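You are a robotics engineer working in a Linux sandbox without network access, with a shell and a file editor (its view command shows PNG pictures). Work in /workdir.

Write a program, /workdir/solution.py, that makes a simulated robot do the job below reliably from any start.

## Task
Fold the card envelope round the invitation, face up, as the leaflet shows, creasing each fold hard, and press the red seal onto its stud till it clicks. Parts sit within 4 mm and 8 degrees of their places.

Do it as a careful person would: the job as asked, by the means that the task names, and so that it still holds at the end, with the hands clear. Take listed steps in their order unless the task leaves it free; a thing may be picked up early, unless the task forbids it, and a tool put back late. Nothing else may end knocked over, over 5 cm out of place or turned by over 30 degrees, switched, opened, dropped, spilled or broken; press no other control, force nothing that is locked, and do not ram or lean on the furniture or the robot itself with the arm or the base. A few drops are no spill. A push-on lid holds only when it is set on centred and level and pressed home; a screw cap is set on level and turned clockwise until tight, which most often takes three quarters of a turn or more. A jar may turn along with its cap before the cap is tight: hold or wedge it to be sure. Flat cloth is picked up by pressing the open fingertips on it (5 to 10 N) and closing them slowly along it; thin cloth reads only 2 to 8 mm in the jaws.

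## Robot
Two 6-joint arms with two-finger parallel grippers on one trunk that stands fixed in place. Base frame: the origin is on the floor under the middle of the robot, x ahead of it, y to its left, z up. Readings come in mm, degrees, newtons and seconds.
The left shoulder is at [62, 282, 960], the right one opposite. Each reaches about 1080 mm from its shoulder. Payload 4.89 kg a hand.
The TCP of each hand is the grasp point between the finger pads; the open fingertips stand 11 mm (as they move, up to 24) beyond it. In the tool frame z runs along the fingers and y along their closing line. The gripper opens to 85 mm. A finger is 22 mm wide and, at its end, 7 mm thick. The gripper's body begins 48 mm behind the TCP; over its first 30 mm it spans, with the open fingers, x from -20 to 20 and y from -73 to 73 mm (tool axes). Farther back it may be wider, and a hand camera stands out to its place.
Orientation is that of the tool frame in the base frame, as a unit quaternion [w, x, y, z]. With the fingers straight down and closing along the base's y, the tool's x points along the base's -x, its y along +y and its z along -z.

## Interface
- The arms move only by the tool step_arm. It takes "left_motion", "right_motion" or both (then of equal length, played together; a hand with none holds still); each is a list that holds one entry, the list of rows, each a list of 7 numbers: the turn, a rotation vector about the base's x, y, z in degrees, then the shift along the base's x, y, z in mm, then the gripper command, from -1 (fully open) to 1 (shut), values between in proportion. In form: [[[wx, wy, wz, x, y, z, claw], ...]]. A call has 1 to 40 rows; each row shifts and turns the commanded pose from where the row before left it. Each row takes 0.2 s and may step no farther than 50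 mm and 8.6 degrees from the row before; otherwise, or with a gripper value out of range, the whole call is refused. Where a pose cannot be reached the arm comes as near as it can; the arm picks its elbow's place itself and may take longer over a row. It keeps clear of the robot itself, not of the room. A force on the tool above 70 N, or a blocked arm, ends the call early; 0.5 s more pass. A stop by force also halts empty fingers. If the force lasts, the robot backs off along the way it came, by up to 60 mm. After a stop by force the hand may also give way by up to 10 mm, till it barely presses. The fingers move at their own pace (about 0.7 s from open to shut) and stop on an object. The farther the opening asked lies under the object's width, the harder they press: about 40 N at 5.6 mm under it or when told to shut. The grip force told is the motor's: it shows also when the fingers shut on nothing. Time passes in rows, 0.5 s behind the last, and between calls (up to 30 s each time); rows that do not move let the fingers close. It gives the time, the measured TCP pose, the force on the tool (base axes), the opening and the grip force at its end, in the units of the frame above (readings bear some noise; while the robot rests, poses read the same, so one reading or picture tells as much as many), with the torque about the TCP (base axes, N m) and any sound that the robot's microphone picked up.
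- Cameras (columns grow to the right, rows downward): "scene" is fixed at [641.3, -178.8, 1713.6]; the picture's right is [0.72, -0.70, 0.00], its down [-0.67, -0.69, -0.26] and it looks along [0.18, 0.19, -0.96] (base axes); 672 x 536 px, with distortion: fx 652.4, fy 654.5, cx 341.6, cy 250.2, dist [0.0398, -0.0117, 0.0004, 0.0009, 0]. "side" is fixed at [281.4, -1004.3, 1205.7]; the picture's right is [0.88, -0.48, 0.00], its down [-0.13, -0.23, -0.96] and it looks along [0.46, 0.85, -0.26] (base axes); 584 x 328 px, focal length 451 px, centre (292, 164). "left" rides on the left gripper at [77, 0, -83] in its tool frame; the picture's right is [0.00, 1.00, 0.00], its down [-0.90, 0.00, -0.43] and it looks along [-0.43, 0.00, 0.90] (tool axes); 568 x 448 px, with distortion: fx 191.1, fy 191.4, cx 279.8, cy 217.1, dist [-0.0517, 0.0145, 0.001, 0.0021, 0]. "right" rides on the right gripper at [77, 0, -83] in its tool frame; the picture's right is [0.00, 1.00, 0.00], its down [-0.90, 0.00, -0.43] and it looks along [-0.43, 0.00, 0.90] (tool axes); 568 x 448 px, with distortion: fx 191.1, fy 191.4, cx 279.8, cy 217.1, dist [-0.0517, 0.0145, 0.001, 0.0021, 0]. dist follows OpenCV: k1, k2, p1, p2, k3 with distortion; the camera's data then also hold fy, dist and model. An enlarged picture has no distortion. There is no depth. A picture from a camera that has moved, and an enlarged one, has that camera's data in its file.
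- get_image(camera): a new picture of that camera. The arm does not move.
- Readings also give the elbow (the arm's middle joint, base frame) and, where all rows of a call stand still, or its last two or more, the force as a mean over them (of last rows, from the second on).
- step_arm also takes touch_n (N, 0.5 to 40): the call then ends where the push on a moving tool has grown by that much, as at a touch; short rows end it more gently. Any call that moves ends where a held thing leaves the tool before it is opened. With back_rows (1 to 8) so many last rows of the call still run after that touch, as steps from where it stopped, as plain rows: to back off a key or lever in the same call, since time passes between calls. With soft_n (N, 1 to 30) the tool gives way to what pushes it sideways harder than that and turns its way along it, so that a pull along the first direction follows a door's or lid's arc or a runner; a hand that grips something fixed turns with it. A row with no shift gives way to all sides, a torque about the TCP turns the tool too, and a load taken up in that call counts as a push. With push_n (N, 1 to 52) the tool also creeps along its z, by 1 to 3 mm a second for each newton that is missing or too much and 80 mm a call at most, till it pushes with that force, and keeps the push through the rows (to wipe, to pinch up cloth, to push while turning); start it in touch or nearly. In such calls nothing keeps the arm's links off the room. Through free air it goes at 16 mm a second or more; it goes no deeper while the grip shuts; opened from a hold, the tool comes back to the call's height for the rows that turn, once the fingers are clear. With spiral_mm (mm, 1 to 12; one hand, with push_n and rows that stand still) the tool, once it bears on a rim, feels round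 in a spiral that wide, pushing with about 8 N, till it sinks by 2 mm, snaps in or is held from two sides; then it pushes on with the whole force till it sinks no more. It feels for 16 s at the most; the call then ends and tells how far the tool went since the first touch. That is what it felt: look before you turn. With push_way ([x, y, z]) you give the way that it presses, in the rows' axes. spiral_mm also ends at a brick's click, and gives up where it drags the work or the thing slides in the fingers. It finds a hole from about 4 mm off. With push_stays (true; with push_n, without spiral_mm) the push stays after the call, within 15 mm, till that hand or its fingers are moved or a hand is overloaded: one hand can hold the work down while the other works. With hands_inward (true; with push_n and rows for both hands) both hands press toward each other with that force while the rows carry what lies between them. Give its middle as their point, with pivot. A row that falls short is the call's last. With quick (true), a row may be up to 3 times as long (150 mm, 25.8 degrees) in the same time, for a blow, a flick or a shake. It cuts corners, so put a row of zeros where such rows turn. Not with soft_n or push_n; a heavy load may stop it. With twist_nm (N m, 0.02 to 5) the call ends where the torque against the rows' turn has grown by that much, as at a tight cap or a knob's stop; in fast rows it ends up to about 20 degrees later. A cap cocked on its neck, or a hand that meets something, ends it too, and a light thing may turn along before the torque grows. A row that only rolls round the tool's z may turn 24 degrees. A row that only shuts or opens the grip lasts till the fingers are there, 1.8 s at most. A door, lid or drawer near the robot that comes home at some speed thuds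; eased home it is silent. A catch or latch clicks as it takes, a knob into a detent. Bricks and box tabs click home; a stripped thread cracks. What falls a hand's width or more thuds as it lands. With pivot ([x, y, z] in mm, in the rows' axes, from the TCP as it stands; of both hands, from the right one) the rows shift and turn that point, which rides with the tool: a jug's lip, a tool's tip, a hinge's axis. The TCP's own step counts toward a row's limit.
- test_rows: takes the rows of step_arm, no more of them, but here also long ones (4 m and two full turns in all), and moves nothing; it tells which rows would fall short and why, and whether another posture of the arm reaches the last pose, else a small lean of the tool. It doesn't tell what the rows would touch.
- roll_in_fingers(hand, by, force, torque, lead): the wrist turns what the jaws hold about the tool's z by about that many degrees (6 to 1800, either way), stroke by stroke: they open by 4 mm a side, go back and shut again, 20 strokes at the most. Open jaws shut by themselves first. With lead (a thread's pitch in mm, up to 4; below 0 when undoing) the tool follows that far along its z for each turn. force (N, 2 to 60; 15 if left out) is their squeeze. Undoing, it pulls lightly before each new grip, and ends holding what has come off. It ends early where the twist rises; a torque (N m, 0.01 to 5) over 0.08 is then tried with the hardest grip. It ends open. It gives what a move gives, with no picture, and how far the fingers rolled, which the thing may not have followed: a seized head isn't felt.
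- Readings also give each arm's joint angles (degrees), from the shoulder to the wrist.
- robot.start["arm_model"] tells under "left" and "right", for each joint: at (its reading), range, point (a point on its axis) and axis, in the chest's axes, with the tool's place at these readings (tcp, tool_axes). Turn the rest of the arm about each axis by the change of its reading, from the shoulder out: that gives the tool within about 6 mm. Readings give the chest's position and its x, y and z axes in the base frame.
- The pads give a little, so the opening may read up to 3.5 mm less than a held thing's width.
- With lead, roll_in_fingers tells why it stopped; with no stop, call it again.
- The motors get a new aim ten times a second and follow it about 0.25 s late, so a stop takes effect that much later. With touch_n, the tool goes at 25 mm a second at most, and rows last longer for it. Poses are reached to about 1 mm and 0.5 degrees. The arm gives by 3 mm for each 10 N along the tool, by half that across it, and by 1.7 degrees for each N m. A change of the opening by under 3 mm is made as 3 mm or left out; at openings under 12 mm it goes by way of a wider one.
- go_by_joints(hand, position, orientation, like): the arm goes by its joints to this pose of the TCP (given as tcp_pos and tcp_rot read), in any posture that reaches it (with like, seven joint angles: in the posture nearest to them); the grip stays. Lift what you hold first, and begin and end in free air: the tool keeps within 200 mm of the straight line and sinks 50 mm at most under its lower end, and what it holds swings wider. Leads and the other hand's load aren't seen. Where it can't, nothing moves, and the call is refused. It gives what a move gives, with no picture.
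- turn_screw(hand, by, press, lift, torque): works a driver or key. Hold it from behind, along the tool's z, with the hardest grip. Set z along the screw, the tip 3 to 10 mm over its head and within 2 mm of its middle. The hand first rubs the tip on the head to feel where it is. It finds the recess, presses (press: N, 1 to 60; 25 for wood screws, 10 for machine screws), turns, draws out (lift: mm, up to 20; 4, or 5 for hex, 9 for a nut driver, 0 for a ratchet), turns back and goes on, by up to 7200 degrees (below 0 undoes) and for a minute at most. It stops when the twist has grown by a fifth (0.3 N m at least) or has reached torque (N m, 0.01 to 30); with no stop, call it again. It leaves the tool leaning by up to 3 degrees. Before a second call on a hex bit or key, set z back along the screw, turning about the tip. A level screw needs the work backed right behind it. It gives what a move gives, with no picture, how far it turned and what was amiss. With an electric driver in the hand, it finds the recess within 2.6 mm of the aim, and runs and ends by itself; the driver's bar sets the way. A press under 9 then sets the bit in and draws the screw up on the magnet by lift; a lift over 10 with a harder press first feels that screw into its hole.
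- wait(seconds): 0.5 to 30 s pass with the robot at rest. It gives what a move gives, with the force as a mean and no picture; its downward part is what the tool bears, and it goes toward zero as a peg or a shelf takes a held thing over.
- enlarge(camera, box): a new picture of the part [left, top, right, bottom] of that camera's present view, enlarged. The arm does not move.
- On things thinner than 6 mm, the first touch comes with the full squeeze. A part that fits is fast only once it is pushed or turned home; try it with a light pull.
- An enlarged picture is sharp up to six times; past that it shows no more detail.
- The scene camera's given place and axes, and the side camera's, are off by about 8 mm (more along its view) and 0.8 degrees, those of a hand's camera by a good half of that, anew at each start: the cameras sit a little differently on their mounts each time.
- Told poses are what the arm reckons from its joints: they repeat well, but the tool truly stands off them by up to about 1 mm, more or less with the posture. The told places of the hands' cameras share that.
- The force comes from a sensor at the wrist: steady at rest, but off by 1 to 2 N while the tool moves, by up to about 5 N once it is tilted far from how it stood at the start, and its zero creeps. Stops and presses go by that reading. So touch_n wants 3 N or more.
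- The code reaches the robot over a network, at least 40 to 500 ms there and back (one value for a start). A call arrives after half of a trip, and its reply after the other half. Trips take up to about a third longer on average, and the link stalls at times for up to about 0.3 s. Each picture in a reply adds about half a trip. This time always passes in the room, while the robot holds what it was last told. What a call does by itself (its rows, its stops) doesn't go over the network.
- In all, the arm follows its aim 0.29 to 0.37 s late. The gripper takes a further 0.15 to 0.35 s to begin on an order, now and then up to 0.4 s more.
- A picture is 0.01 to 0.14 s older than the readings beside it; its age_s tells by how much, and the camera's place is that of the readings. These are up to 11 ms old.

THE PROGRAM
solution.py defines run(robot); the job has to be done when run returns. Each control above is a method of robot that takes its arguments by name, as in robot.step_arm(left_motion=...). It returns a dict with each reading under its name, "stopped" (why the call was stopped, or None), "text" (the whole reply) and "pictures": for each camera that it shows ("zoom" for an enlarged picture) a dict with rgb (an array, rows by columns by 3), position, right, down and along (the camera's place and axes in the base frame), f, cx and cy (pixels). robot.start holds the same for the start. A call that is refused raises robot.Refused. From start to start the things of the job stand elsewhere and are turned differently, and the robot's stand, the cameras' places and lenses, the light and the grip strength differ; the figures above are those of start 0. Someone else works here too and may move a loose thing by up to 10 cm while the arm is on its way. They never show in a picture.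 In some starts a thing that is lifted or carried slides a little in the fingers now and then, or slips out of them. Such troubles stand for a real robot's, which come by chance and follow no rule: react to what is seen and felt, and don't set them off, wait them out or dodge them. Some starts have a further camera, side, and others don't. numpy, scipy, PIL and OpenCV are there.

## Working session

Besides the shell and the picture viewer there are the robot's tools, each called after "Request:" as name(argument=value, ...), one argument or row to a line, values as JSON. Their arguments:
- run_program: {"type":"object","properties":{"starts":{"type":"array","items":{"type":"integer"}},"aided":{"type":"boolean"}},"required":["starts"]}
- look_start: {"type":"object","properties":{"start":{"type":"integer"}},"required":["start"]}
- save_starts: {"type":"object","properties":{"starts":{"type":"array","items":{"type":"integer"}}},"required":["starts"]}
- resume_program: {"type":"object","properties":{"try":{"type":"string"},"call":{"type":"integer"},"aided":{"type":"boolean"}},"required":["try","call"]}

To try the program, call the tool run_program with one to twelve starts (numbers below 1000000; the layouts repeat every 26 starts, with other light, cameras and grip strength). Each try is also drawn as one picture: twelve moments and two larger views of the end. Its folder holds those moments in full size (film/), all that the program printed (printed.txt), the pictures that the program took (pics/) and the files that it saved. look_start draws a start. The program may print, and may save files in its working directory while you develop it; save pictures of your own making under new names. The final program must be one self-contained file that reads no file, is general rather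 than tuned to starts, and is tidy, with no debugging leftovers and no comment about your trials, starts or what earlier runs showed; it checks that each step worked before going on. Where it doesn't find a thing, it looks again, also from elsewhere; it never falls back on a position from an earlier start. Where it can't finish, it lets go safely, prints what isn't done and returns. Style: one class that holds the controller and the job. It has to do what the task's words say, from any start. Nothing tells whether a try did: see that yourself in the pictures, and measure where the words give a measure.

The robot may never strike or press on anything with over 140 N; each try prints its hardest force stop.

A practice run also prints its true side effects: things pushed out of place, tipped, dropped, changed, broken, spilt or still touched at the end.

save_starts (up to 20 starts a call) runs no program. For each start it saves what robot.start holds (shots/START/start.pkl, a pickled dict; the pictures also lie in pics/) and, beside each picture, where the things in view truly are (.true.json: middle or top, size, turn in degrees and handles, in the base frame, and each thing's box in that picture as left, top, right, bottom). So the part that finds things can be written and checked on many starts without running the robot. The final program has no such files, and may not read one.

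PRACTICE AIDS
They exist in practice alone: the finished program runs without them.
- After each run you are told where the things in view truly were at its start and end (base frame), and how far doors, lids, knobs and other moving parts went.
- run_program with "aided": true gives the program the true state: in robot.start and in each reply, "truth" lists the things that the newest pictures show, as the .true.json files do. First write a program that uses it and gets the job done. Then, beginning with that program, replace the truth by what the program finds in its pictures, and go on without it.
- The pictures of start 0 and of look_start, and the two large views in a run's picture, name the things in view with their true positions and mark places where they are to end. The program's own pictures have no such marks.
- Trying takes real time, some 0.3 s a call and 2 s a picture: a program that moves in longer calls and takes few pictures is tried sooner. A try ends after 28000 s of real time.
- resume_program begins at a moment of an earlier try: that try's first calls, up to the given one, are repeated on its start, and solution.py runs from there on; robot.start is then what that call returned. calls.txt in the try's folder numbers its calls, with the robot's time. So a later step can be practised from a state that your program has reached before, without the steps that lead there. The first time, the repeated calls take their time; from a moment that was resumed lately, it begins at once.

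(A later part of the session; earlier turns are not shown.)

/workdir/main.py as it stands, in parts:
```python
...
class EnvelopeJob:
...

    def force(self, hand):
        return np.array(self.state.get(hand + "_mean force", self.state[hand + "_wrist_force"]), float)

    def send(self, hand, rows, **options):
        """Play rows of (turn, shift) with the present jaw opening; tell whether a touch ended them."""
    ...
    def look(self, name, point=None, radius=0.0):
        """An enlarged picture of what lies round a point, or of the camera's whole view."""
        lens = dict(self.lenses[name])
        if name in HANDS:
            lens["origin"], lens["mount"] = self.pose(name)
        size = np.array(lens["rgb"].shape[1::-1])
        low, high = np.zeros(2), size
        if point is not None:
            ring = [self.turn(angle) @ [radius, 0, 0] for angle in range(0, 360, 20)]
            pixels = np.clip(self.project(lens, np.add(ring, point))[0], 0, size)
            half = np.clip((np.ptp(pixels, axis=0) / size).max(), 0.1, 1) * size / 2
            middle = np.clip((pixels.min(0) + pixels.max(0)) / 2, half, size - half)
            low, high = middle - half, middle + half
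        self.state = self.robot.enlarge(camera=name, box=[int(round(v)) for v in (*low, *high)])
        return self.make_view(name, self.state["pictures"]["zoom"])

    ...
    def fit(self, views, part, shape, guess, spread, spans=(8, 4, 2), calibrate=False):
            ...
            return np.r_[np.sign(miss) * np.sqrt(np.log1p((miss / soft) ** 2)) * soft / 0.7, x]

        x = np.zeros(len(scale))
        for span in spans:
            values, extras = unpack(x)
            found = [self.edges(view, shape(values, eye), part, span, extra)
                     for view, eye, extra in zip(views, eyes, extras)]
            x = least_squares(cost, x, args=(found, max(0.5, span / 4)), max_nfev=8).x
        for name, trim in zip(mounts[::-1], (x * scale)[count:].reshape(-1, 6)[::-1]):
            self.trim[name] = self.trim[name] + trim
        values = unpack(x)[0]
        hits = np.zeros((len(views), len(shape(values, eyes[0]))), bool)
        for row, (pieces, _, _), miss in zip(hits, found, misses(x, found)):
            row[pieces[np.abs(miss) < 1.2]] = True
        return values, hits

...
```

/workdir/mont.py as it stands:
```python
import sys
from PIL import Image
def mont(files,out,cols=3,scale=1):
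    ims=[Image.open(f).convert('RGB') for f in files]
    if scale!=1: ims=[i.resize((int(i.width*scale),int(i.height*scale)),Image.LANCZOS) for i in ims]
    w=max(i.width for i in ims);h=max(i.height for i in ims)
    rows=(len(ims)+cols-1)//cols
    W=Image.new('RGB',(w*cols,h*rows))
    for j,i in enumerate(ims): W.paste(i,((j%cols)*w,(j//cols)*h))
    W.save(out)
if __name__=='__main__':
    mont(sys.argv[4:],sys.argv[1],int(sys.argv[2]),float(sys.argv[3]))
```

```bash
        self.env, hits = self.fit_envelope(views, self.env, (45, 25, 12, 6, 3, 2), 25, calibrate=True)
        if hits.mean(1).min() < 0.3:
            raise RuntimeError("the views of the envelope do not agree")
        spot, stance = (-115, 105, 0), (-65, 40, 25)
        self.hover("left", spot, stance, 40)
        self.move("left", self.tip_at(np.add(spot, 12 * UP), stance), step=12)
        self.press("left", 10)
        self.env[2] = self.pose("left")[0][2] - 20.8
        self.trim = {name: np.zeros(6) for name in self.trim}
        self.env = self.fit_envelope(views, self.env, (25, 12, 6, 3, 2), calibrate=True)[0]
        self.home = self.env.copy()
        self.go_standby("left")

    def track(self, *cameras):
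        """Measure the envelope's frame again; give the views and how far it has moved."""
        before = self.env
        views = [self.look(name, before[:3], 175 if self.open_flaps else 110) for name in cameras]
        frame, hits = self.fit_envelope(views, before)
        if hits.any(0).mean() < 0.55:
            views = [self.look(name, self.home[:3], 300) for name in {"scene", *cameras}]
            frame, hits = self.fit_envelope(views, self.search_envelope(views, self.home), (16, 8, 4, 2))
            if hits.any(0).mean() < 0.35:
                raise RuntimeError("the envelope is not in sight")
        self.env = frame
        return views, np.linalg.norm(frame[:2] - before[:2]) + abs(frame[3] - before[3])

    def inspect(self):
        """Measure the envelope from above with the hands out of the way; give the view from above."""
        self.go_standby("right")
        for _ in range(3):
            self.move("left", self.tip_at(*OVERHEAD))
            views, moved = self.track("left", "scene")
            if moved < 20:
                return views
        raise RuntimeError("the envelope does not lie still")

    # ---------------------------------------------------------------- the invitation

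    def card_outline(self, frame):
        x, y = CARD_HALF
        return self.place(self.segments([(x, -y, 0), (x, y, 0), (-x, y, 0), (-x, -y, 0), (x, -y, 0)]), frame)

    def fit_card(self, views, guess, spans=(8, 4, 2)):
        """The frame of the level invitation's face, or None."""
        frame, hits = self.fit(views, "card", lambda v, eye: self.card_outline(v), guess, [20, 20, 0.5, 10], spans)
        return frame if hits.any(0).mean() > 0.55 else None

    def search_card(self, views, around, half):
        rim = self.card_outline(np.zeros(4))[:, 0]
        return self.fit_card(views, self.search(views, "card", rim, around, half, range(-45, 46, 5)), (10, 5, 2))

    def find_card(self):
        """The invitation on its stand, measured from close by."""
        around = np.r_[self.place((-20, -220, STAND_HEIGHT + CARD_THICK), self.home), self.home[3]]
        card = self.search_card([self.look(name, around[:3], 220) for name in ("scene", "right")], around, 170)
        if card is None:
            raise RuntimeError("the invitation is not in sight")
        self.move("right", self.tip_at((-65, 50, 100), (0, 30, 90), card), jaws=24)
        card = self.fit_card([self.look(name, card[:3], 100) for name in ("right", "scene")], card)
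        if card is None:
            raise RuntimeError("the invitation has moved")
        return card

    def pick_card(self):
        """Slide a finger under the overhang, tip the invitation to the slope of the jaws and shut them."""
        card, stance = self.find_card(), (0, 68, 90)
        self.move("right", self.tip_at((-110, 0, 90), stance, card, 24), self.tip_at((-80, 0, -4.6), stance, card, 24))
        for inward in (-68, -35):
            self.move("right", self.tip_at((inward, 0, -4.6), stance, card, 24), step=8, touch_n=5)
            now = self.fit_card([self.look(name, card[:3], 100) for name in ("scene", "right", "left")], card)
            if now is None or np.linalg.norm((now - card)[[0, 1, 3]]) > 4:
                self.move("right", self.tip_at((-90, 0, -4.6), stance, card, 24), step=8)
                raise RuntimeError("the invitation has moved")
        self.move("right", self.tip_at((-33, 0, 27.4), stance, card, 24), step=5)
        self.grip("right", 0)
        self.move("right", self.tip_at((-33, 0, 55), stance, card), step=10)

    def held_card(self, guess):
        """The invitation's middle and turn in the plane of the right jaws, from the TCP."""
        position, rot = self.pose("right")
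        axes = np.array([rot[:, 2], -rot[:, 0], -rot[:, 1]])
        views = [self.look(name, position + guess[0] * axes[0], 110) for name in ("left", "scene")]

        def shape(values, eye):
            return position + self.card_outline([*values[:2], CARD_THICK / 2, values[2]]) @ axes

        values, hits = self.fit(views, "card", shape, guess, [15, 15, 15], (20, 10, 5, 2))
        if hits.any(0).mean() < 0.5:
            raise RuntimeError("the invitation is not in the hand")
        return values

    def card_at(self, held, far_edge, slope):
        """The TCP pose that holds the invitation with its far edge at a point, dipping by a slope."""
        rot = self.orient((0, 90 - slope, 90))
        axes = np.array([rot[:, 2], -rot[:, 0], -rot[:, 1]])
        middle = self.place(far_edge) - CARD_HALF[0] * axes[0]
        axes = self.turn(held[2]) @ axes
        return middle - held[:2] @ axes[:2], np.array([-axes[1], -axes[2], axes[0]]).T

    def lay_card(self):
        """Set the far edge on the panel and let the near edge slide down the lower finger."""
        far, slope = CARD_HALF[0] - 7.5, 28
        held = np.array([CARD_HALF[0] + 7, 0, 0])
        for height in (45, 14, 3.5):
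            for _ in range(3):
                self.move("right", self.card_at(held, (far, 0, height), slope), step=20 if height > 40 else 8)
                before, held = held, self.held_card(held)
                if self.track("left", "scene")[1] + np.linalg.norm(held - before) < 2:
                    break
        self.grip("right", 24)
        poses = []
        for share in np.linspace(0, 1, 9)[1:]:
            dip, steep = np.radians(22 - 13.5 * share), np.radians(slope + 30 * share)
            edge = np.array([far, 0, 2]) + 2 * CARD_HALF[0] * np.array([-np.cos(dip), 0, np.sin(dip)])
            finger, across = np.array([[np.cos(steep), 0, -np.sin(steep)], [np.sin(steep), 0, np.cos(steep)]])
            tip = edge + (15 - 3 * share) * finger + 12 * across
            poses.append(self.tip_at(tip, (0, 90 - np.degrees(steep), 90), jaws=24))
        self.move("right", *poses)
        stance = (0, 60 - slope, 90)
        self.move("right", *(self.tip_at(tip + away, stance, jaws=24) for away in ((-12, 0, 4), (-26, 0, 22))), step=3)

    def card_offset(self):
        """How the invitation lies on the panel, as x, y and turn; None if it is not there."""
        views = self.inspect()
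        card = self.search_card(views, self.env + [0, 0, PANEL_THICK + CARD_THICK, 0], 130)
        return None if card is None else np.r_[self.local(card[:3])[:2], card[3] - self.env[3]]

    def nudge_card(self, offset):
        """Drag the invitation to the middle while the other hand pins the panel's free margin."""
        side = -1 if offset[1] > 0 else 1
        pinning = "left" if side > 0 else "right"
        dragging = OTHER[pinning]
        self.go_standby("left")
        self.press_at(pinning, (0, side * 53.5, PANEL_THICK), (-side * 85, 22, side * 5), PIN_FORCE, push_stays=True)
        self.press_at(dragging, (offset[0], offset[1], 3), (side * 75, 45, -side * 15), 4)
        count = int(np.linalg.norm(offset[:2])) + 2
        shift = self.turn(self.env[3]) @ [-offset[0], -offset[1], 0]
        self.push(dragging, 4, [[0, 0, 0, *shift / count]] * count + [[0] * 6] * 2)
        self.go_standby(dragging, pinning)

    def insert_card(self):
        self.pick_card()
        self.lay_card()
        for _ in range(4):
            offset = self.card_offset()
            if offset is None:
                raise RuntimeError("the invitation is not on the middle panel")
            if np.linalg.norm(offset[:2]) < 2.2 and abs(offset[2]) < 5:
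                return
            self.nudge_card(offset)
        raise RuntimeError("the invitation does not lie in the middle of the panel")

    # ---------------------------------------------------------------- the flaps

    def fold_path(self, name):
        """TCP poses in which the lower finger just touches the back of the flap as it turns over."""
        flap, fold = FLAPS[name], FOLDS[name]
        rot, keys, shape = self.orient(fold["stance"]), np.array(fold["keys"], float), np.array(flap["shape"])
        lower = -np.sign(rot[2, 1])
        finger = np.array([(x, lower * y, -back) for back in range(45) for x in np.linspace(-11, 11, 12)
                           for y in (0, min(7, 4 + 0.75 * back))]) @ rot.T
        from_tcp = rot @ [0, lower * fold["jaws"] / 2, self.reach(fold["jaws"]) + 0.7]
        outward, along, _ = self.turn(self.env[3] + flap["azimuth"]).T
        hinge = self.env[:3] + flap["hinge"] * outward + flap["height"] * UP
        poses = []
        for angle in np.linspace(keys[0, 0], keys[-1, 0], 20):
            out, aside = (np.interp(angle, keys[:, 0], keys[:, k]) for k in (1, 2))
            cos, sin = np.cos(np.radians(angle)), np.sin(np.radians(angle))
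            radial, face = cos * outward + sin * UP, cos * UP - sin * outward
            half_width = np.interp(out + finger @ radial, *shape.T, right=0)
            behind = finger[np.abs(aside + finger @ along) < half_width]
            tip = hinge + out * radial + aside * along - (flap["height"] + (behind @ face).max()) * face
            tip[2] = max(tip[2], self.env[2] + 2 - finger[:, 2].min())
            poses.append((tip - from_tcp, rot))
        return poses

    def fold(self, name):
        flap, fold = FLAPS[name], FOLDS[name]
        hand, helper = fold["hand"], OTHER[fold["hand"]]
        back = self.turn(self.env[3] + fold["stance"][0]) @ [-24, 0, 0]
        self.go_standby("left")
        start, rot = self.fold_path(name)[0]
        self.move(hand, (start + back + 110 * UP, rot), (start + back + 50 * UP, rot), jaws=fold["jaws"])
        self.hover(helper, fold["pin"], fold["pin_stance"], 70)
        self.hover(helper, fold["pin"], fold["pin_stance"])
        if self.track(hand, helper, "scene")[1] > 10:
            raise RuntimeError("the envelope has moved")
        self.press_at(helper, fold["pin"], fold["pin_stance"], PIN_FORCE, push_stays=True)
        if self.track(hand, helper, "scene")[1] > 6:
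            raise RuntimeError("the envelope has moved")

        path = self.fold_path(name)
        self.move(hand, (path[0][0] + back, rot), step=12)
        self.open_flaps.pop(name, None)
        self.move(hand, *path, step=8)
        self.grip(hand, 0)
        position = self.pose(hand)[0]
        position[2] = self.tip_at((0, 0, 12), fold["stance"])[0][2]
        self.move(hand, (position, rot), step=8)
        self.press(hand, CREASE_FORCE)
        self.go_standby(helper)
        for along in (-33, 0, 33):
            spot = self.turn(flap["azimuth"]) @ [flap["hinge"] - 13, along, 2 * flap["height"]]
            self.press_at(hand, spot, fold["crease_stance"], CREASE_FORCE)
        self.go_standby(hand)

        self.folded.append(name)
        if not self.is_covered(self.inspect()[0], fold["covers"]):
            self.folded.pop()
            raise RuntimeError(f"the {name} flap does not lie on the invitation")

    def is_covered(self, view, spot):
        """Whether brown card, and not the white invitation, shows at a spot of the middle panel."""
        line = np.arange(-6.0, 7.0)
        patch = np.stack([*np.meshgrid(line + spot[0], line + spot[1]), np.full((13, 13), 6.0)], -1)
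        brown = self.sample(view["log"] @ np.float32([1, 0, -1]), self.project(view, self.place(patch))[0])
        return np.median(brown) > 0.52

    # ---------------------------------------------------------------- the seal

    def seal_pixels(self, view, height):
        """Middles of the red patches that have the seal's size at this height, and lie on the board."""
        found = []
        for hull in self.blobs(view["log"] @ np.float32(SEAL_HUE) > 0.35):
            flat = self.on_level(view, hull, height)
            moments = cv2.moments((flat[:, :2] - self.home[:2]).astype(np.float32))
            if 0.6 < moments["m00"] / (np.pi * SEAL_WIDTH ** 2 / 4) < 2.2:
                middle = np.r_[self.home[:2] + np.array([moments["m10"], moments["m01"]]) / moments["m00"], height]
                x, y, _ = self.local(middle, self.home)
                if -260 < x < 165 and abs(y) < 480:
                    found.append(middle)
        return found

    def see_seal(self, name, near, radius):
        """The seal's middle as one camera sees it on the level of a point near it, or None."""
        view = self.look(name, near, radius)
        found = self.seal_pixels(view, near[2])
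        return (min(found, key=lambda p: np.linalg.norm(p - near)) if found else None), view

    def find_seal(self):
        near = self.place((-20, 200, SEAL_HEIGHT / 2 - 2), self.home)
        for name in ("scene", "left", "right"):
            seal = self.see_seal(name, near, 330)[0]
            if seal is not None:
                return seal
        raise RuntimeError("the seal is not in sight")

    def pick_seal(self):
        self.go_standby("right", "left")
        seal, rot = self.find_seal(), self.orient((0, 0, -90))
        for height in (90, 55):
            self.move("left", (seal + height * UP, rot), jaws=55)
            seal = self.see_seal("left", seal, 70)[0]
            if seal is None:
                raise RuntimeError("the seal has moved")
        self.move("left", (seal + 30 * UP, rot), step=12)
        if not self.move("left", (seal, rot), step=2, touch_n=4):
            raise RuntimeError("nothing was felt beside the seal")
        floor = self.pose("left")[0][2] - self.reach(55)
        self.move("left", (np.r_[seal[:2], floor + self.reach(SEAL_WIDTH) + 4], rot), step=4)
        now = self.see_seal("left", np.r_[seal[:2], floor + SEAL_HEIGHT / 2], 45)[0]
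        if now is None or np.linalg.norm((now - seal)[:2]) > 8:
            raise RuntimeError("the seal has moved")
        self.settle("left", (np.r_[now[:2], floor + self.reach(SEAL_WIDTH) + 2.5], rot))
        if abs(self.grip("left", 0) - SEAL_WIDTH) > 4:
            raise RuntimeError("the jaws missed the seal")

    def stud_ray(self, view):
        """Where the brass stud shows on its own level, or None."""
        line = np.arange(-10, 10.1, 0.25)
        grid = self.place(np.stack([*np.meshgrid(line, line), np.zeros((len(line),) * 2)], -1) + STUD)
        brass = self.sample(view["log"] @ np.float32(BRASS_HUE), self.project(view, grid)[0])
        mask = brass > np.median(brass) + 0.3
        return grid[mask].mean(0) if 10 < mask.sum() * 0.25 ** 2 < 130 else None

    def cross(self, views, points):
        """The point where the views' lines of sight through their points meet."""
        matrix, total = np.zeros((3, 3)), np.zeros(3)
        for view, point in zip(views, points):
            ray = point - self.camera(view)[0]
            across = np.eye(3) - np.outer(ray, ray) / (ray @ ray)
            matrix += across
            total += across @ point
        return np.linalg.solve(matrix, total)

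    def seal_error(self):
        """From the held seal's middle to the stud, seen by both hands' cameras."""
        held = self.pose("left")[0] - 18.5 * UP
        stud = self.place(STUD)
        seals, views = zip(*(self.see_seal(hand, held, 60) for hand in HANDS))
        if any(seal is None for seal in seals):
            raise RuntimeError("the seal is not in the hand")
        stud_views = [self.look(hand, stud, 25) for hand in HANDS]
        studs = [self.stud_ray(view) for view in stud_views]
        if any(stud is None for stud in studs):
            raise RuntimeError("the stud does not show in the flap's hole")
        return self.cross(stud_views, studs) - self.cross(views, seals)

    def set_seal(self):
        self.pick_seal()
        rot = self.orient((0, 0, -90))
        position = self.pose("left")[0]
        above = self.place(STUD) + 60 * UP
        self.move("left", (np.r_[position[:2], above[2]], rot), (above + self.turn(self.env[3]) @ [0, 70, 0], rot), step=20)
        pin, stance = (48, -46, 8), (75, 55, -15)
        self.hover("right", pin, stance, 60)
        self.track("left", "right", "scene")
        self.press_at("right", pin, stance, PIN_FORCE, push_stays=True)
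        self.track("left", "right", "scene")
        self.move("left", (self.place(STUD) + 60 * UP, rot), step=20)
        error = self.seal_error()
        goal = self.pose("left")[0] + error + (SEAL_HEIGHT / 2 + 5) * UP
        self.move("left", (goal, rot), step=5)
        self.settle("left", (goal, rot))
        self.clicked = False
        for force in (5, 15, 28, 38):
            self.press("left", force)
            if self.clicked and force > 20:
                break
        self.push("left", 2)
        self.grip("left", 50)
        self.go_standby("left", "right")
        if not self.clicked:
            raise RuntimeError("the seal did not click")

    # ---------------------------------------------------------------- the job

    def steps(self):
        return [("find the envelope", self.survey), ("lay the invitation in", self.insert_card),
                *((f"fold the {name} flap", lambda name=name: self.fold(name)) for name in FOLDS),
                ("press the seal on", self.set_seal)]

    def run(self):
        steps = self.steps()
        for number, (title, step) in enumerate(steps):
            for _ in range(3):
                try:
                    step()
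                    break
                except (RuntimeError, self.robot.Refused) as trouble:
                    print(f"{title}: {trouble}")
                    if self.home is not None:
                        self.go_standby(*HANDS)
            else:
                print("Not done: " + ", ".join(title for title, _ in steps[number:]))
                return
        print("The envelope is folded and sealed.")


def run(robot):
    EnvelopeJob(robot).run()
EOF
cat > dev.py <<'EOF'


# ======== dev wrapper
import pickle, time, traceback
from PIL import Image
np.set_printoptions(precision=1, suppress=True, linewidth=200)
VERBOSE = True
class Spy:
    def __init__(s, robot):
        s.r = robot; s.start = robot.start; s.Refused = robot.Refused; s.T = {}; s.Tt = {}; s.n = 0; s.calls = 0; s.take(robot.start); s.last = ''
    def take(s, o):
        tr = o.get('truth', [])
        for t in tr if isinstance(tr, list) else tr.get('things', []): s.T[t['name']] = t; s.Tt[t['name']] = s.calls
        ex = ' | '.join(l for l in o['text'].split('\n') if not l.startswith(('time_s', 'left_', 'right_', 'chest', 'left joints', 'right joints')) and 'times; it has' not in l and l.strip() and l != 'taken')
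        if ex and s.calls and ex != s.last: log(f'   >> [{s.calls}]', ex[:260])
        s.last = ex; s.o = o
        return o
    def __getattr__(s, n):
        def f(**k):
            s.calls += 1
            return s.take(getattr(s.r, n)(**k))
        return f
LOG = []
def log(*a):
    LOG.append(' '.join(str(x) for x in a)); open('log.txt', 'a').write(LOG[-1] + '\n')
class Dev(EnvelopeJob):
    def truth(s, n):
        t = s.robot.T.get(n)
        return np.r_[t['centre'], t['yaw'] + 90] if t else np.full(4, np.nan)
    def flaps(s):
        return ' '.join(f"{n.split()[2][:2]}{t['now']:.0f}" for n, t in sorted(s.robot.T.items()) if 'flap' in n)
    def note(s, *a): log(f'[{s.robot.calls}]', *a)
    def look(s, name, point=None, radius=0.):
        v = super().look(name, point, radius); s.robot.n += 1; v['id'] = f'z{s.robot.n:03d}_c{s.robot.calls}_{name}'
        Image.fromarray(s.state['pictures']['zoom']['rgb']).save(v['id'] + '.jpg', quality=93)
        pickle.dump(dict(view={k: x for k, x in v.items() if k not in ('rgb', 'log')}, T=s.robot.T, trim=s.trim, env=s.env, home=s.home, open=s.open_flaps, folded=s.folded, poses={h: s.pose(h) for h in HANDS}), open(v['id'] + '.pk', 'wb'))
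        return v
    def fit(s, views, part, shape, guess, spread, *a, **k):
        t0 = time.process_time(); v, hits = super().fit(views, part, shape, guess, spread, *a, **k)
        if part == 'envelope': x = f"err {v[:4]-s.truth('card envelope')+[0,0,1,0]} ang {v[4:]} true {s.flaps()}"
        else: x = f"true {s.truth('thick invitation')}"
        s.note('fit', part, ','.join(w['id'][1:4] + w['name'][0] for w in views), v[:4], x, 'hits', np.round(hits.mean(1) * 100).astype(int), '%.2f' % hits.any(0).mean(), '%.1fs' % (time.process_time() - t0))
        return v, hits
    def send(s, hand, rows, **o):
        r = super().send(hand, rows, **o); F = np.array(s.state[hand + '_wrist_force'])
        if 'push_n' in o or r or np.linalg.norm(F) > 5:
            s.note(hand, 'push' if 'push_n' in o else 'touch' if r else 'FORCE', o.get('push_n', ''), 'tcp', s.local(s.pose(hand)[0]), 'F', F)
        return r
    def grip(s, hand, jaws):
        r = super().grip(hand, jaws); s.note(hand, 'grip', jaws, r, s.state[hand + '_finger_force']); return r
    def card_offset(s):
        r = super().card_offset(); s.note('card offset', r, 'true', s.truth('thick invitation') - s.truth('card envelope')); return r
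    def is_covered(s, view, spot):
        line = np.arange(-6.0, 7.0); patch = np.stack([*np.meshgrid(line + spot[0], line + spot[1]), np.full((13, 13), 6.0)], -1)
        s.note('covered', np.median(s.sample(view["log"] @ np.float32([1, 0, -1]), s.project(view, s.place(patch))[0])), s.flaps(), 'card', s.truth('thick invitation') - s.truth('card envelope'), 'drift', s.env - s.home)
        return super().is_covered(view, spot)
    def see_seal(s, name, near, radius):
        r = super().see_seal(name, near, radius); s.note('seal', r[1]['id'], r[0], 'true', s.truth('red seal')[:3]); return r
    def stud_ray(s, view):
        r = super().stud_ray(view); s.note('stud', view['id'], None if r is None else s.local(r)); return r
    def seal_error(s):
        r = super().seal_error(); s.note('seal error', r, 'true', s.place(STUD, s.truth('card envelope') - [0, 0, 1, 0]) - s.truth('red seal')[:3]); return r
    def steps(s):
        def wrap(title, f):
            def g():
                s.note('=====', title, 't=%.0f' % s.state['time_s'])
                pickle.dump({k: v for k, v in s.__dict__.items() if k in ('trim', 'env', 'home', 'open_flaps', 'folded', 'jaws')}, open(f'state{s.robot.calls}.pk', 'wb'))
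                try: f()
                except RuntimeError as e: s.note('!!!!', e); raise
            return title, g
        return [wrap(*x) for x in super().steps()][FIRST:LAST]
FIRST, LAST = 0, 7
def run(robot):
    Dev(Spy(robot)).run()
EOF
cat main.py dev.py > solution.py && python3 -c "import solution" && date
```

```text
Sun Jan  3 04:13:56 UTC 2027
```

Request:
run_program(
  starts=[0,2],
  aided=true,
)

```text
start 0: the program crashed; ended at 0 s after 1 calls; force stops 0; side effects: none; picture: runs/020_start0/film.png
truly, at the start (base frame, mm): card envelope middle [805.0, 27.0, 751.0], turned -89.0 degrees; thick invitation middle [812.0, -218.0, 789.0], turned -89.0 degrees; red seal middle [782.0, 216.0, 753.0], turned -20.0 degrees; card envelope left flap middle [804.0, 109.0, 759.0], turned to 19.9 degrees (shut 180.0, open 0.0); card envelope long flap middle [700.0, 25.0, 761.0], turned to 13.6 degrees (shut 180.0, open 0.0); envelope board middle [787.0, 26.0, 764.0], turned -89.0 degrees; card envelope right flap middle [807.0, -56.0, 759.0], turned to 19.9 degrees (shut 180.0, open 0.0); card envelope top flap middle [906.0, 28.0, 761.0], turned to 14.6 degrees (shut 180.0, open 0.0)
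truly, at the end (base frame, mm): card envelope middle [805.0, 27.0, 751.0], turned -89.0 degrees; thick invitation middle [812.0, -218.0, 789.0], turned -89.0 degrees; red seal middle [782.0, 216.0, 753.0], turned -20.0 degrees; card envelope left flap middle [804.0, 109.0, 759.0], turned to 19.9 degrees (shut 180.0, open 0.0); card envelope long flap middle [700.0, 25.0, 761.0], turned to 13.6 degrees (shut 180.0, open 0.0); envelope board middle [787.0, 26.0, 764.0], turned -89.0 degrees; card envelope right flap middle [807.0, -56.0, 759.0], turned to 19.9 degrees (shut 180.0, open 0.0); card envelope top flap middle [906.0, 28.0, 761.0], turned to 14.6 degrees (shut 180.0, open 0.0)
truly, parts that move: card envelope left flap turns from 180 (shut) to 0 (open) degrees: 19.9 at the start, 19.9 to 19.9 on the way, 19.9 at the end; card envelope long flap turns from 180 (shut) to 0 (open) degrees: 13.6 at the start, 13.6 to 13.6 on the way, 13.6 at the end; card envelope right flap turns from 180 (shut) to 0 (open) degrees: 19.9 at the start, 19.9 to 19.9 on the way, 19.9 at the end; card envelope top flap turns from 180 (shut) to 0 (open) degrees: 14.6 at the start, 14.6 to 14.6 on the way, 14.6 at the end
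Traceback (most recent call last):
  File "solution.py", line 883, in run
    Dev(Spy(robot)).run()
    ~~~~~~~~~~~~~~~~~~~^^
  File "solution.py", line 796, in run
    step()
    ~~~~^^
  File "solution.py", line 877, in g
    try: f()
         ~^^
  File "solution.py", line 451, in survey
    self.home = self.env = self.first_sight()
                           ~~~~~~~~~~~~~~~~^^
  File "solution.py", line 439, in first_sight
    view = self.look(name)
  File "solution.py", line 845, in look
    pickle.dump(dict(view={k: x for k, x in v.items() if k not in ('rgb', 'log')}, T=s.robot.T, trim=s.trim, env=s.env, home=s.home, open=s.open_flaps, folded=s.folded, poses={h: s.pose(h) for h in HANDS}), open(v['id'] + '.pk', 'wb'))
                                                                                                                                                                                   ~~~~~~^^^
  File "solution.py", line 145, in pose
    w, x, y, z = self.state[hand + "_tcp_rot"]
                 ~~~~~~~~~~^^^^^^^^^^^^^^^^^^^
KeyError: 'left_tcp_rot'

start 2: the program crashed; ended at 1 s after 1 calls; force stops 0; side effects: none; picture: runs/020_start2/film.png
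truly, at the start (base frame, mm): card envelope middle [855.0, 143.0, 751.0], turned -89.0 degrees; thick invitation middle [861.0, -102.0, 789.0], turned -89.0 degrees; red seal middle [819.0, 406.0, 753.0], turned 77.0 degrees; card envelope long flap middle [749.0, 141.0, 761.0], turned to 13.6 degrees (shut 180.0, open 0.0); card envelope left flap middle [853.0, 225.0, 759.0], turned to 19.9 degrees (shut 180.0, open 0.0)
truly, at the end (base frame, mm): card envelope middle [855.0, 143.0, 751.0], turned -89.0 degrees; thick invitation middle [861.0, -102.0, 789.0], turned -89.0 degrees; red seal middle [819.0, 406.0, 753.0], turned 77.0 degrees; card envelope long flap middle [749.0, 141.0, 761.0], turned to 13.6 degrees (shut 180.0, open 0.0); card envelope left flap middle [853.0, 225.0, 759.0], turned to 19.9 degrees (shut 180.0, open 0.0)
truly, parts that move: card envelope long flap turns from 180 (shut) to 0 (open) degrees: 13.6 at the start, 13.6 to 13.6 on the way, 13.6 at the end; card envelope left flap turns from 180 (shut) to 0 (open) degrees: 19.9 at the start, 19.9 to 19.9 on the way, 19.9 at the end
Traceback (most recent call last):
  File "solution.py", line 883, in run
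    Dev(Spy(robot)).run()
    ~~~~~~~~~~~~~~~~~~~^^
  File "solution.py", line 796, in run
    step()
    ~~~~^^
  File "solution.py", line 877, in g
    try: f()
         ~^^
  File "solution.py", line 451, in survey
    self.home = self.env = self.first_sight()
                           ~~~~~~~~~~~~~~~~^^
  File "solution.py", line 439, in first_sight
    view = self.look(name)
  File "solution.py", line 845, in look
    pickle.dump(dict(view={k: x for k, x in v.items() if k not in ('rgb', 'log')}, T=s.robot.T, trim=s.trim, env=s.env, home=s.home, open=s.open_flaps, folded=s.folded, poses={h: s.pose(h) for h in HANDS}), open(v['id'] + '.pk', 'wb'))
                                                                                                                                                                                   ~~~~~~^^^
  File "solution.py", line 145, in pose
    w, x, y, z = self.state[hand + "_tcp_rot"]
                 ~~~~~~~~~~^^^^^^^^^^^^^^^^^^^
KeyError: 'left_tcp_rot'
```

```bash
cd /workdir && python3 - <<'EOF'
s=open('main.py').read()
s=s.replace("""        self.state = self.robot.enlarge(camera=name, box=[int(round(v)) for v in (*low, *high)])
""","""        self.state = {**self.state, **self.robot.enlarge(camera=name, box=[int(round(v)) for v in (*low, *high)])}
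""")
s=s.replace("""    def force(self, hand):
        return np.array(self.state.get(hand + "_mean force", self.state[hand + "_wrist_force"]), float)

""","")
open('main.py','w').write(s)
EOF
cat main.py dev.py > solution.py; wc -l main.py
```

```text
806 main.py
```

Request:
run_program(
  starts=[0],
  aided=true,
)

```text
start 0: the program ran to its end; ended at 140 s after 60 calls; force stops 0; side effects: none; picture: runs/021_start0/film.png
truly, at the start (base frame, mm): card envelope middle [805.0, 27.0, 751.0], turned -89.0 degrees; thick invitation middle [812.0, -218.0, 789.0], turned -89.0 degrees; red seal middle [782.0, 216.0, 753.0], turned -20.0 degrees; card envelope left flap middle [804.0, 109.0, 759.0], turned to 19.9 degrees (shut 180.0, open 0.0); card envelope long flap middle [700.0, 25.0, 761.0], turned to 13.6 degrees (shut 180.0, open 0.0); envelope board middle [787.0, 26.0, 764.0], turned -89.0 degrees; card envelope right flap middle [807.0, -56.0, 759.0], turned to 19.9 degrees (shut 180.0, open 0.0); card envelope top flap middle [906.0, 28.0, 761.0], turned to 14.6 degrees (shut 180.0, open 0.0)
truly, at the end (base frame, mm): card envelope middle [805.0, 27.0, 751.0], turned -89.0 degrees; thick invitation middle [812.0, -218.0, 789.0], turned -89.0 degrees; red seal middle [782.0, 216.0, 753.0], turned -20.0 degrees; card envelope left flap middle [804.0, 109.0, 759.0], turned to 19.9 degrees (shut 180.0, open 0.0); card envelope long flap middle [700.0, 25.0, 761.0], turned to 13.6 degrees (shut 180.0, open 0.0); envelope board middle [787.0, 26.0, 764.0], turned -89.0 degrees; card envelope right flap middle [807.0, -56.0, 759.0], turned to 19.9 degrees (shut 180.0, open 0.0); card envelope top flap middle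 [906.0, 28.0, 761.0], turned to 14.6 degrees (shut 180.0, open 0.0); yellow t-shirt middle [979.0, -474.0, 772.0], its own corners (two of the hem, then the upper outer ends) [[974.0, -394.0, 741.0], [983.0, -466.0, 741.0], [881.0, -523.0, 741.0], [1056.0, -419.0, 741.0]], the middle of its top edge [957.0, -557.0, 745.0], 20% lying open
truly, parts that move: card envelope left flap turns from 180 (shut) to 0 (open) degrees: 19.9 at the start, 19.9 to 19.9 on the way, 19.9 at the end; card envelope long flap turns from 180 (shut) to 0 (open) degrees: 13.6 at the start, 13.6 to 13.6 on the way, 13.6 at the end; card envelope right flap turns from 180 (shut) to 0 (open) degrees: 19.9 at the start, 19.9 to 19.9 on the way, 19.9 at the end; card envelope top flap turns from 180 (shut) to 0 (open) degrees: 14.6 at the start, 14.6 to 14.6 on the way, 14.6 at the end
find the envelope: the views of the envelope do not agree
find the envelope: the views of the envelope do not agree
find the envelope: the views of the envelope do not agree
Not done: find the envelope, lay the invitation in, fold the left flap, fold the right flap, fold the long flap, fold the top flap, press the seal on
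```

```bash
cd /workdir && head -8 runs/021_start0/log.txt; python3 mont.py view/a.png 4 0.6 $(ls runs/021_start0/z*.jpg | head -8)
```

```text
[0] ===== find the envelope t=0
[18] fit envelope 002s,003r,004r,005r,006l,007l,008l [805.6  26.6 749.    1.1] err [ 0.6 -0.4 -1.   0.1] ang [19.7 19.7 13.5 14.3] true le20 lo14 ri20 to15 hits [ 4 28 25 39 27  2  2] 0.73 3.0s
[18] !!!! the views of the envelope do not agree
[20] ===== find the envelope t=48
[38] fit envelope 010s,011r,012r,013r,014l,015l,016l [805.6  26.5 748.8   1.1] err [ 0.6 -0.5 -1.2  0.1] ang [19.7 19.8 13.5 14.3] true le20 lo14 ri20 to15 hits [ 4 34 26 39 27  2  1] 0.72 2.9s
[38] !!!! the views of the envelope do not agree
[40] ===== find the envelope t=94
[58] fit envelope 018s,019r,020r,021r,022l,023l,024l [805.7  26.5 748.7   1.1] err [ 0.7 -0.5 -1.3  0.1] ang [19.7 19.8 13.5 14.4] true le20 lo14 ri20 to15 hits [ 4 28 25 37 26  2  2] 0.71 2.4s
```

View /workdir/view/a.png

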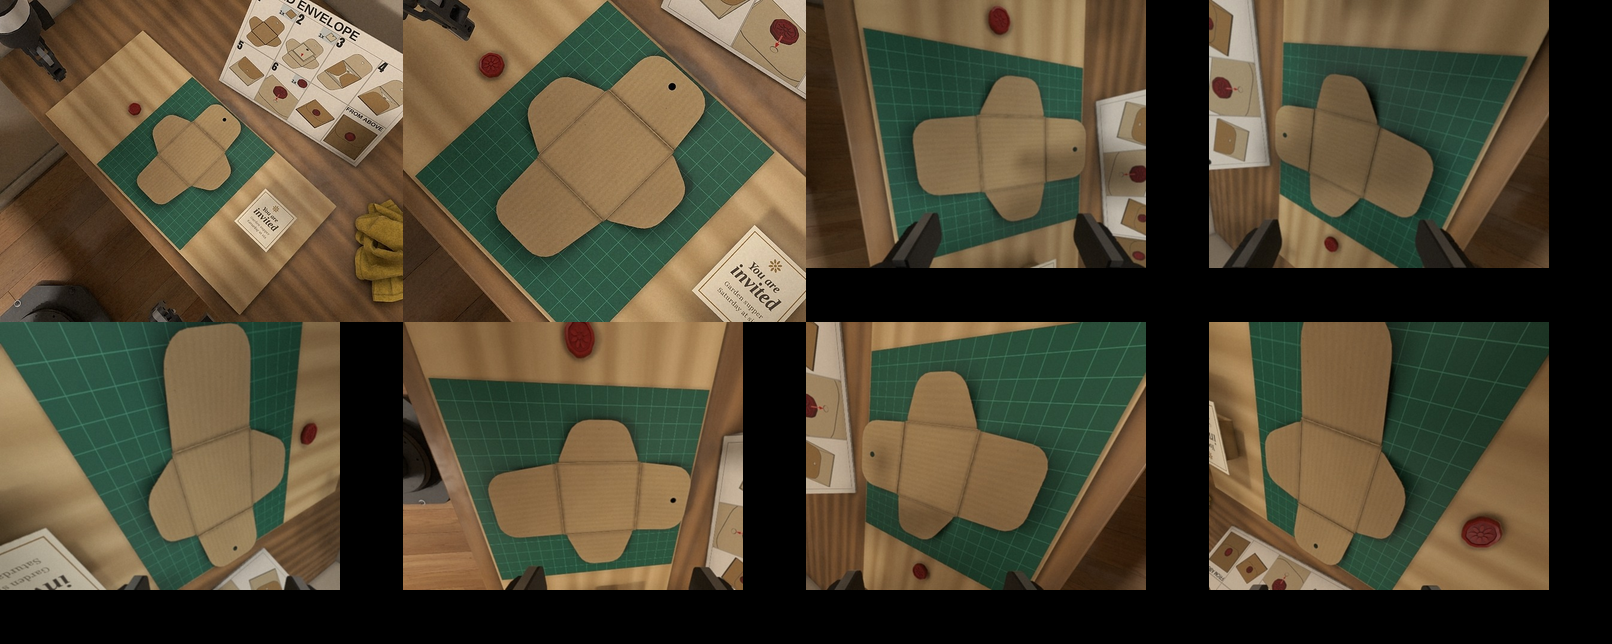

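```bash
cd /workdir && python3 - <<'EOF'
s=open('main.py').read()
a="""        for name, trim in zip(mounts[::-1], (x * scale)[count:].reshape(-1, 6)[::-1]):
            self.trim[name] = self.trim[name] + trim
"""
s=s.replace(a,"")
s=s.replace("""            row[pieces[np.abs(miss) < 1.2]] = True
""","""            row[pieces[np.abs(miss) < 1.2]] = True
"""+a)
open('main.py','w').write(s)
EOF
sed -i 's/quality=93/quality=95, subsampling=0/' dev.py; cat main.py dev.py > solution.py; df -h /workdir | tail -1
```

```text
/dev/vda        252G  1.8G   80G   3% /
```

Request:
run_program(
  starts=[0],
  aided=true,
)

```text
start 0: the program ran to its end; ended at 476 s after 278 calls; force stops 0; side effects: env seal is still touched; picture: runs/022_start0/film.png
truly, at the start (base frame, mm): card envelope middle [805.0, 27.0, 751.0], turned -89.0 degrees; thick invitation middle [812.0, -218.0, 789.0], turned -89.0 degrees; red seal middle [782.0, 216.0, 753.0], turned -20.0 degrees; card envelope left flap middle [804.0, 109.0, 759.0], turned to 19.9 degrees (shut 180.0, open 0.0); card envelope long flap middle [700.0, 25.0, 761.0], turned to 13.6 degrees (shut 180.0, open 0.0); envelope board middle [787.0, 26.0, 764.0], turned -89.0 degrees; card envelope right flap middle [807.0, -56.0, 759.0], turned to 19.9 degrees (shut 180.0, open 0.0); card envelope top flap middle [906.0, 28.0, 761.0], turned to 14.6 degrees (shut 180.0, open 0.0)
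truly, at the end (base frame, mm): card envelope middle [810.0, 27.0, 751.0], turned -90.0 degrees; thick invitation middle [809.0, 27.0, 752.0], turned -90.0 degrees; red seal middle [761.0, 221.0, 904.0], turned 89.0 degrees; card envelope left flap middle [810.0, 62.0, 755.0], turned to 178.2 degrees (shut 180.0, open 0.0); card envelope long flap middle [790.0, 27.0, 757.0], turned to 177.9 degrees (shut 180.0, open 0.0); card envelope top flap middle [835.0, 27.0, 761.0], turned to 174.9 degrees (shut 180.0, open 0.0); envelope board middle [788.0, 26.0, 764.0], turned -89.0 degrees; card envelope right flap middle [810.0, -8.0, 755.0], turned to 178.2 degrees (shut 180.0, open 0.0); yellow t-shirt middle [979.0, -474.0, 772.0], its own corners (two of the hem, then the upper outer ends) [[974.0, -394.0, 741.0], [983.0, -466.0, 741.0], [881.0, -523.0, 741.0], [1056.0, -419.0, 741.0]], the middle of its top edge [957.0, -557.0, 745.0], 20% lying open
truly, parts that move: card envelope left flap turns from 180 (shut) to 0 (open) degrees: 19.9 at the start, 16.4 to 180.1 on the way, 178.2 at the end; card envelope long flap turns from 180 (shut) to 0 (open) degrees: 13.6 at the start, 13.6 to 180.1 on the way, 177.9 at the end; card envelope right flap turns from 180 (shut) to 0 (open) degrees: 19.9 at the start, 19.4 to 180.1 on the way, 178.2 at the end; card envelope top flap turns from 180 (shut) to 0 (open) degrees: 14.6 at the start, 14.6 to 180.1 on the way, 174.9 at the end
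press the seal on: the seal is not in the hand
press the seal on: the seal is not in sight
press the seal on: the seal is not in sight
Not done: press the seal on
```

```bash
cd /workdir && cut -c1-230 runs/022_start0/log.txt
```

```text
[0] ===== find the envelope t=0
[18] fit envelope 002s,003r,004r,005r,006l,007l,008l [805.6  26.5 748.9   1.1] err [ 0.6 -0.5 -1.1  0.1] ang [19.6 19.8 13.5 14.3] true le20 lo14 ri20 to15 hits [92 87 86 83 89 86 76] 0.92 2.4s
[21] left push 10 tcp [-121.1  118.7   22. ] F [-2.3  1.  10.5]
[21] fit envelope 002s,003r,004r,005r,006l,007l,008l [805.2  26.4 750.1   1.1] err [ 0.2 -0.6  0.1  0.1] ang [19.6 19.7 13.5 14.3] true le20 lo14 ri20 to15 hits [92 87 86 84 89 86 76] 0.92 2.3s
[23] ===== lay the invitation in t=57
[25] fit card 009s,010r [ 812.  -218.8  790.     1.1] true [ 812. -218.  789.    1.] hits [100 100] 1.00 0.1s
[28] fit card 011r,012s [ 812.1 -219.   790.     1.1] true [ 812. -218.  789.    1.] hits [100  88] 1.00 0.1s
[33] fit card 013s,014r,015l [ 812.2 -219.   789.6    1.2] true [ 812. -218.  789.    1.] hits [100  63  80] 1.00 0.2s
[37] fit card 016s,017r,018l [ 812.2 -219.   789.6    1.2] true [ 812. -218.  789.    1.] hits [96 63 65] 0.97 0.2s
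[39] right grip 0 1.4 32.8
[43] fit card 019l,020s [61.2 -0.3 -0.2] true [803.  28. 821.   1.] hits [88 94] 0.96 0.1s
[45] fit envelope 021l,022s [805.2  26.4 750.1   1.1] err [ 0.2 -0.6  0.1  0.1] ang [19.5 19.5 13.4 14.4] true le20 lo14 ri20 to15 hits [58 72] 0.83 0.1s
[48] fit card 023l,024s [60.7 -0.3 -0.2] true [804.  27. 789.   1.] hits [84 94] 0.95 0.2s
[50] fit envelope 025l,026s [805.3  26.3 750.1   1.1] err [ 0.3 -0.7  0.1  0.1] ang [19.5 19.7 13.2 14.4] true le20 lo14 ri20 to15 hits [60 78] 0.82 0.1s
[53] fit card 027l,028s [60.6 -0.2 -0.2] true [805.  27. 779.   1.] hits [82 94] 0.95 0.2s
[55] fit envelope 029l,030s [805.2  26.3 750.1   1.1] err [ 0.2 -0.7  0.1  0.1] ang [19.5 19.7 13.2 14.4] true le20 lo14 ri20 to15 hits [61 78] 0.83 0.1s
[56] right grip 24 24.1 0.1
[62] fit envelope 031l,032s [805.3  26.4 750.1   1.1] err [ 0.3 -0.6  0.1  0.1] ang [19.5 19.6 13.1 14.5] true le20 lo14 ri20 to15 hits [62 79] 0.93 0.1s
[62] fit card 031l,032s [801.5  26.  753.    1.4] true [802.  27. 752.   1.] hits [100 100] 1.00 0.1s
[62] card offset [-3.8 -0.3  0.3] true [-3.  0.  1.  0.]
[66] left push 12 tcp [-0.3 62.4 23.3] F [-2.1  2.1 11. ]
[69] right push 4 tcp [ -8.6 -16.6  23.8] F [-0.5 -0.1  1.6]
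[70] right push 4 tcp [ -8.6 -16.7  23.3] F [-0.1  0.3  4.7]
[71] right push 4 tcp [ -4.6 -16.1  23.4] F [-1.2 -1.2  4. ]
[79] fit envelope 033l,034s [805.9  26.2 750.1   1.2] err [-0.1 -0.8  0.1  0.2] ang [19.8 19.5 13.1 14.4] true le21 lo14 ri20 to15 hits [62 80] 0.93 0.1s
[79] fit card 033l,034s [805.   26.3 753.1   1.5] true [805.  27. 752.   1.] hits [100  98] 1.00 0.1s
[79] card offset [-0.8  0.1  0.3] true [-1.  0.  1.  0.]
[79] ===== fold the left flap t=138
[86] fit envelope 035l,036r,037s [805.8  26.2 750.1   1.2] err [-0.2 -0.8  0.1  0.2] ang [20.4 19.8 13.4 14.4] true le21 lo14 ri20 to15 hits [54 41 73] 0.85 0.2s
[89] right push 12 tcp [ -5.7 -45.4  23.4] F [-0.4  0.9 11.8]
[92] fit envelope 038l,039r,040s [805.8  26.2 750.1   1.2] err [-0.2 -0.8  0.1  0.2] ang [20.4 19.6 13.4 14.5] true le21 lo14 ri20 to15 hits [55 35 75] 0.85 0.3s
[95] left grip 0 0.0 32.3
[97] left push 35 tcp [-2.2 40.5 24.1] F [-7.2  1.4 33.9]
[103] left push 35 tcp [27.1 59.8 23.8] F [-6.1  1.3 32.4]
[107] left push 35 tcp [-5.6 59.3 23.7] F [-4.8 -0.9 32.7]
[111] left push 35 tcp [-39.   60.   23.8] F [-3.2 -1.1 33.2]
[117] fit envelope 041l,042s [806.2  27.5 750.1   0.9] err [ 0.2 -0.5  0.1 -0.1] ang [19.3 13.9 14.5] true le171 lo15 ri20 to15 hits [58 89] 0.92 0.1s
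[117] covered 0.7402255 le171 lo15 ri20 to15 card [-1.  0.  1.  0.] drift [ 1.1  1.1 -0.  -0.3]
[117] ===== fold the right flap t=203
[124] fit envelope 043r,044l,045s [806.   27.4 750.1   0.9] err [ 0.  -0.6  0.1 -0.1] ang [19.6 14.9 15.6] true le171 lo15 ri20 to15 hits [62 44 83] 0.92 0.3s
[127] left push 12 tcp [-5.7 57.5 24. ] F [-1.3 -0.9 12.4]
[130] fit envelope 046r,047l,048s [806.4  27.5 750.1   0.8] err [ 0.4 -0.5  0.1 -0.2] ang [19.7 15.4 15.2] true le180 lo16 ri20 to15 hits [58 33 83] 0.89 0.3s
[133] right grip 0 0.0 31.9
[135] right push 35 tcp [ -3.1 -40.8  24.7] F [-6.6 -2.  33.2]
[141] right push 35 tcp [-38.7 -59.8  24.5] F [-4.2 -3.  34.1]
[145] right push 35 tcp [ -5.7 -60.   24.7] F [-4.4 -2.5 33.7]
[149] right push 35 tcp [ 27.5 -59.8  24.7] F [-4.9  0.8 33.1]
[155] fit envelope 049l,050s [808.3  27.2 750.1   1. ] err [ 0.3 -0.8  0.1 -0. ] ang [14.3 15.2] true le171 lo15 ri171 to16 hits [55 86] 0.89 0.1s
[155] covered 0.7232762 le171 lo15 ri171 to16 card [-1.  0.  1.  0.] drift [ 3.1  0.7 -0.  -0.1]
[155] ===== fold the long flap t=268
[162] fit envelope 051r,052l,053s [808.   27.1 750.1   1. ] err [ 0.  -0.9  0.1 -0. ] ang [15.1 16.3] true le171 lo15 ri171 to16 hits [72 44 83] 0.88 0.3s
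[165] left push 12 tcp [45.7 56.4 24.4] F [-1.9  1.  12.9]
[168] fit envelope 054r,055l,056s [808.8  27.  750.1   0.8] err [-0.2 -1.   0.1 -0.2] ang [15.1 16.3] true le180 lo15 ri171 to16 hits [66 37 83] 0.87 0.3s
[172] right grip 0 0.0 32.1
[174] right push 35 tcp [-12.4 -29.2  26.2] F [-6.  -3.3 34. ]
[180] right push 35 tcp [-65.6  29.   25.7] F [-2.8 -2.8 33.6]
[184] right push 35 tcp [-66.1  -4.1  25.8] F [-2.3 -2.4 33.6]
[188] right push 35 tcp [-66.1 -36.9  25.8] F [-4.2 -3.7 33.4]
[194] fit envelope 057l,058s [808.1  26.5 750.1   1. ] err [-0.9 -0.5  0.1  0. ] ang [15.6] true le178 lo178 ri178 to16 hits [79 82] 0.86 0.1s
[194] covered 0.7481804 le178 lo178 ri178 to16 card [-2.  0.  1.  0.] drift [ 2.9  0.  -0.  -0.1]
[194] ===== fold the top flap t=343
[201] fit envelope 059l,060r,061s [808.1  26.4 750.1   1. ] err [-0.9 -0.6  0.1  0. ] ang [16.3] true le178 lo178 ri178 to16 hits [41 54 79] 0.86 0.3s
[204] right push 12 tcp [-54.4 -43.4  26.8] F [-1.8 -1.  11.6]
[207] fit envelope 062l,063r,064s [808.4  26.6 750.1   1.1] err [-0.6 -0.4  0.1  0.1] ang [16.2] true le180 lo180 ri180 to16 hits [41 46 81] 0.86 0.3s
[210] left grip 0 0.0 32.0
[212] left push 35 tcp [17.2 29.5 25.3] F [-3.1  0.7 34.7]
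[218] left push 35 tcp [ 42.9 -21.9  27. ] F [-4.5  0.5 31.1]
[222] left push 35 tcp [42.8 11.4 27.1] F [-3.6  0.7 31.7]
[226] left push 35 tcp [42.6 43.9 27.2] F [-4.   0.5 30.5]
[232] fit envelope 065l,066s [809.   26.3 750.1   0.2] err [ 0.  -0.7  0.1  0.2] ang [] true le178 lo178 ri178 to175 hits [100  97] 1.00 0.2s
[232] covered 0.7375493 le178 lo178 ri178 to175 card [-1.  0.  1.  0.] drift [ 3.9 -0.1 -0.  -0.9]
[232] ===== press the seal on t=412
[235] seal z067_c235_scene [781.9 216.5 753.6] true [782. 216. 753.]
[237] seal z068_c237_left [781.6 215.8 753.6] true [782. 216. 753.]
[239] seal z069_c239_left [781.4 215.5 753.6] true [782. 216. 753.]
   >> [241] stopped in row 10 (left hand): the force on the tool changed by as much as was asked; the commanded pose now lies on the row's line, as far along as the tool got
[241] left touch  tcp [-26.9 189.1  17.2] F [-0.4  0.   1.2]
[243] seal z070_c243_left [781.4 216.  754.4] true [782. 216. 753.]
[247] left grip 0 32.8 39.4
[252] fit envelope 071l,072r,073s [809.   26.3 750.1   0.1] err [ 0.  -0.7  0.1  0.1] ang [] true le178 lo178 ri178 to175 hits [49 78 85] 1.00 0.3s
[255] right push 12 tcp [ 43.  -64.5  26.9] F [-1.8 -1.  11.5]
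[258] fit envelope 074l,075r,076s [809.5  26.4 750.1   0.2] err [-0.5 -0.6  0.1  0.2] ang [] true le179 lo180 ri179 to180 hits [65 90 88] 0.99 0.3s
[260] seal z077_c260_left [814.3  26.4 800.4] true [815.  27. 800.]
[261] seal z078_c261_right None true [815.  27. 800.]
[261] !!!! the seal is not in the hand
[264] ===== press the seal on t=461
[267] seal z079_c267_scene None true [760. 220. 904.]
[268] seal z080_c268_left None true [760. 220. 904.]
[269] seal z081_c269_right None true [760. 220. 904.]
[269] !!!! the seal is not in sight
[271] ===== press the seal on t=468
[274] seal z082_c274_scene None true [761. 221. 904.]
[275] seal z083_c275_left None true [761. 221. 904.]
[276] seal z084_c276_right None true [761. 221. 904.]
[276] !!!! the seal is not in sight
```

```bash
cd /workdir && python3 mont.py view/a.png 4 0.75 runs/022_start0/z07[04578]*.jpg runs/022_start0/z019*.jpg runs/022_start0/z065*.jpg runs/022_start0/z057*.jpg
```

```text
(no output)
```

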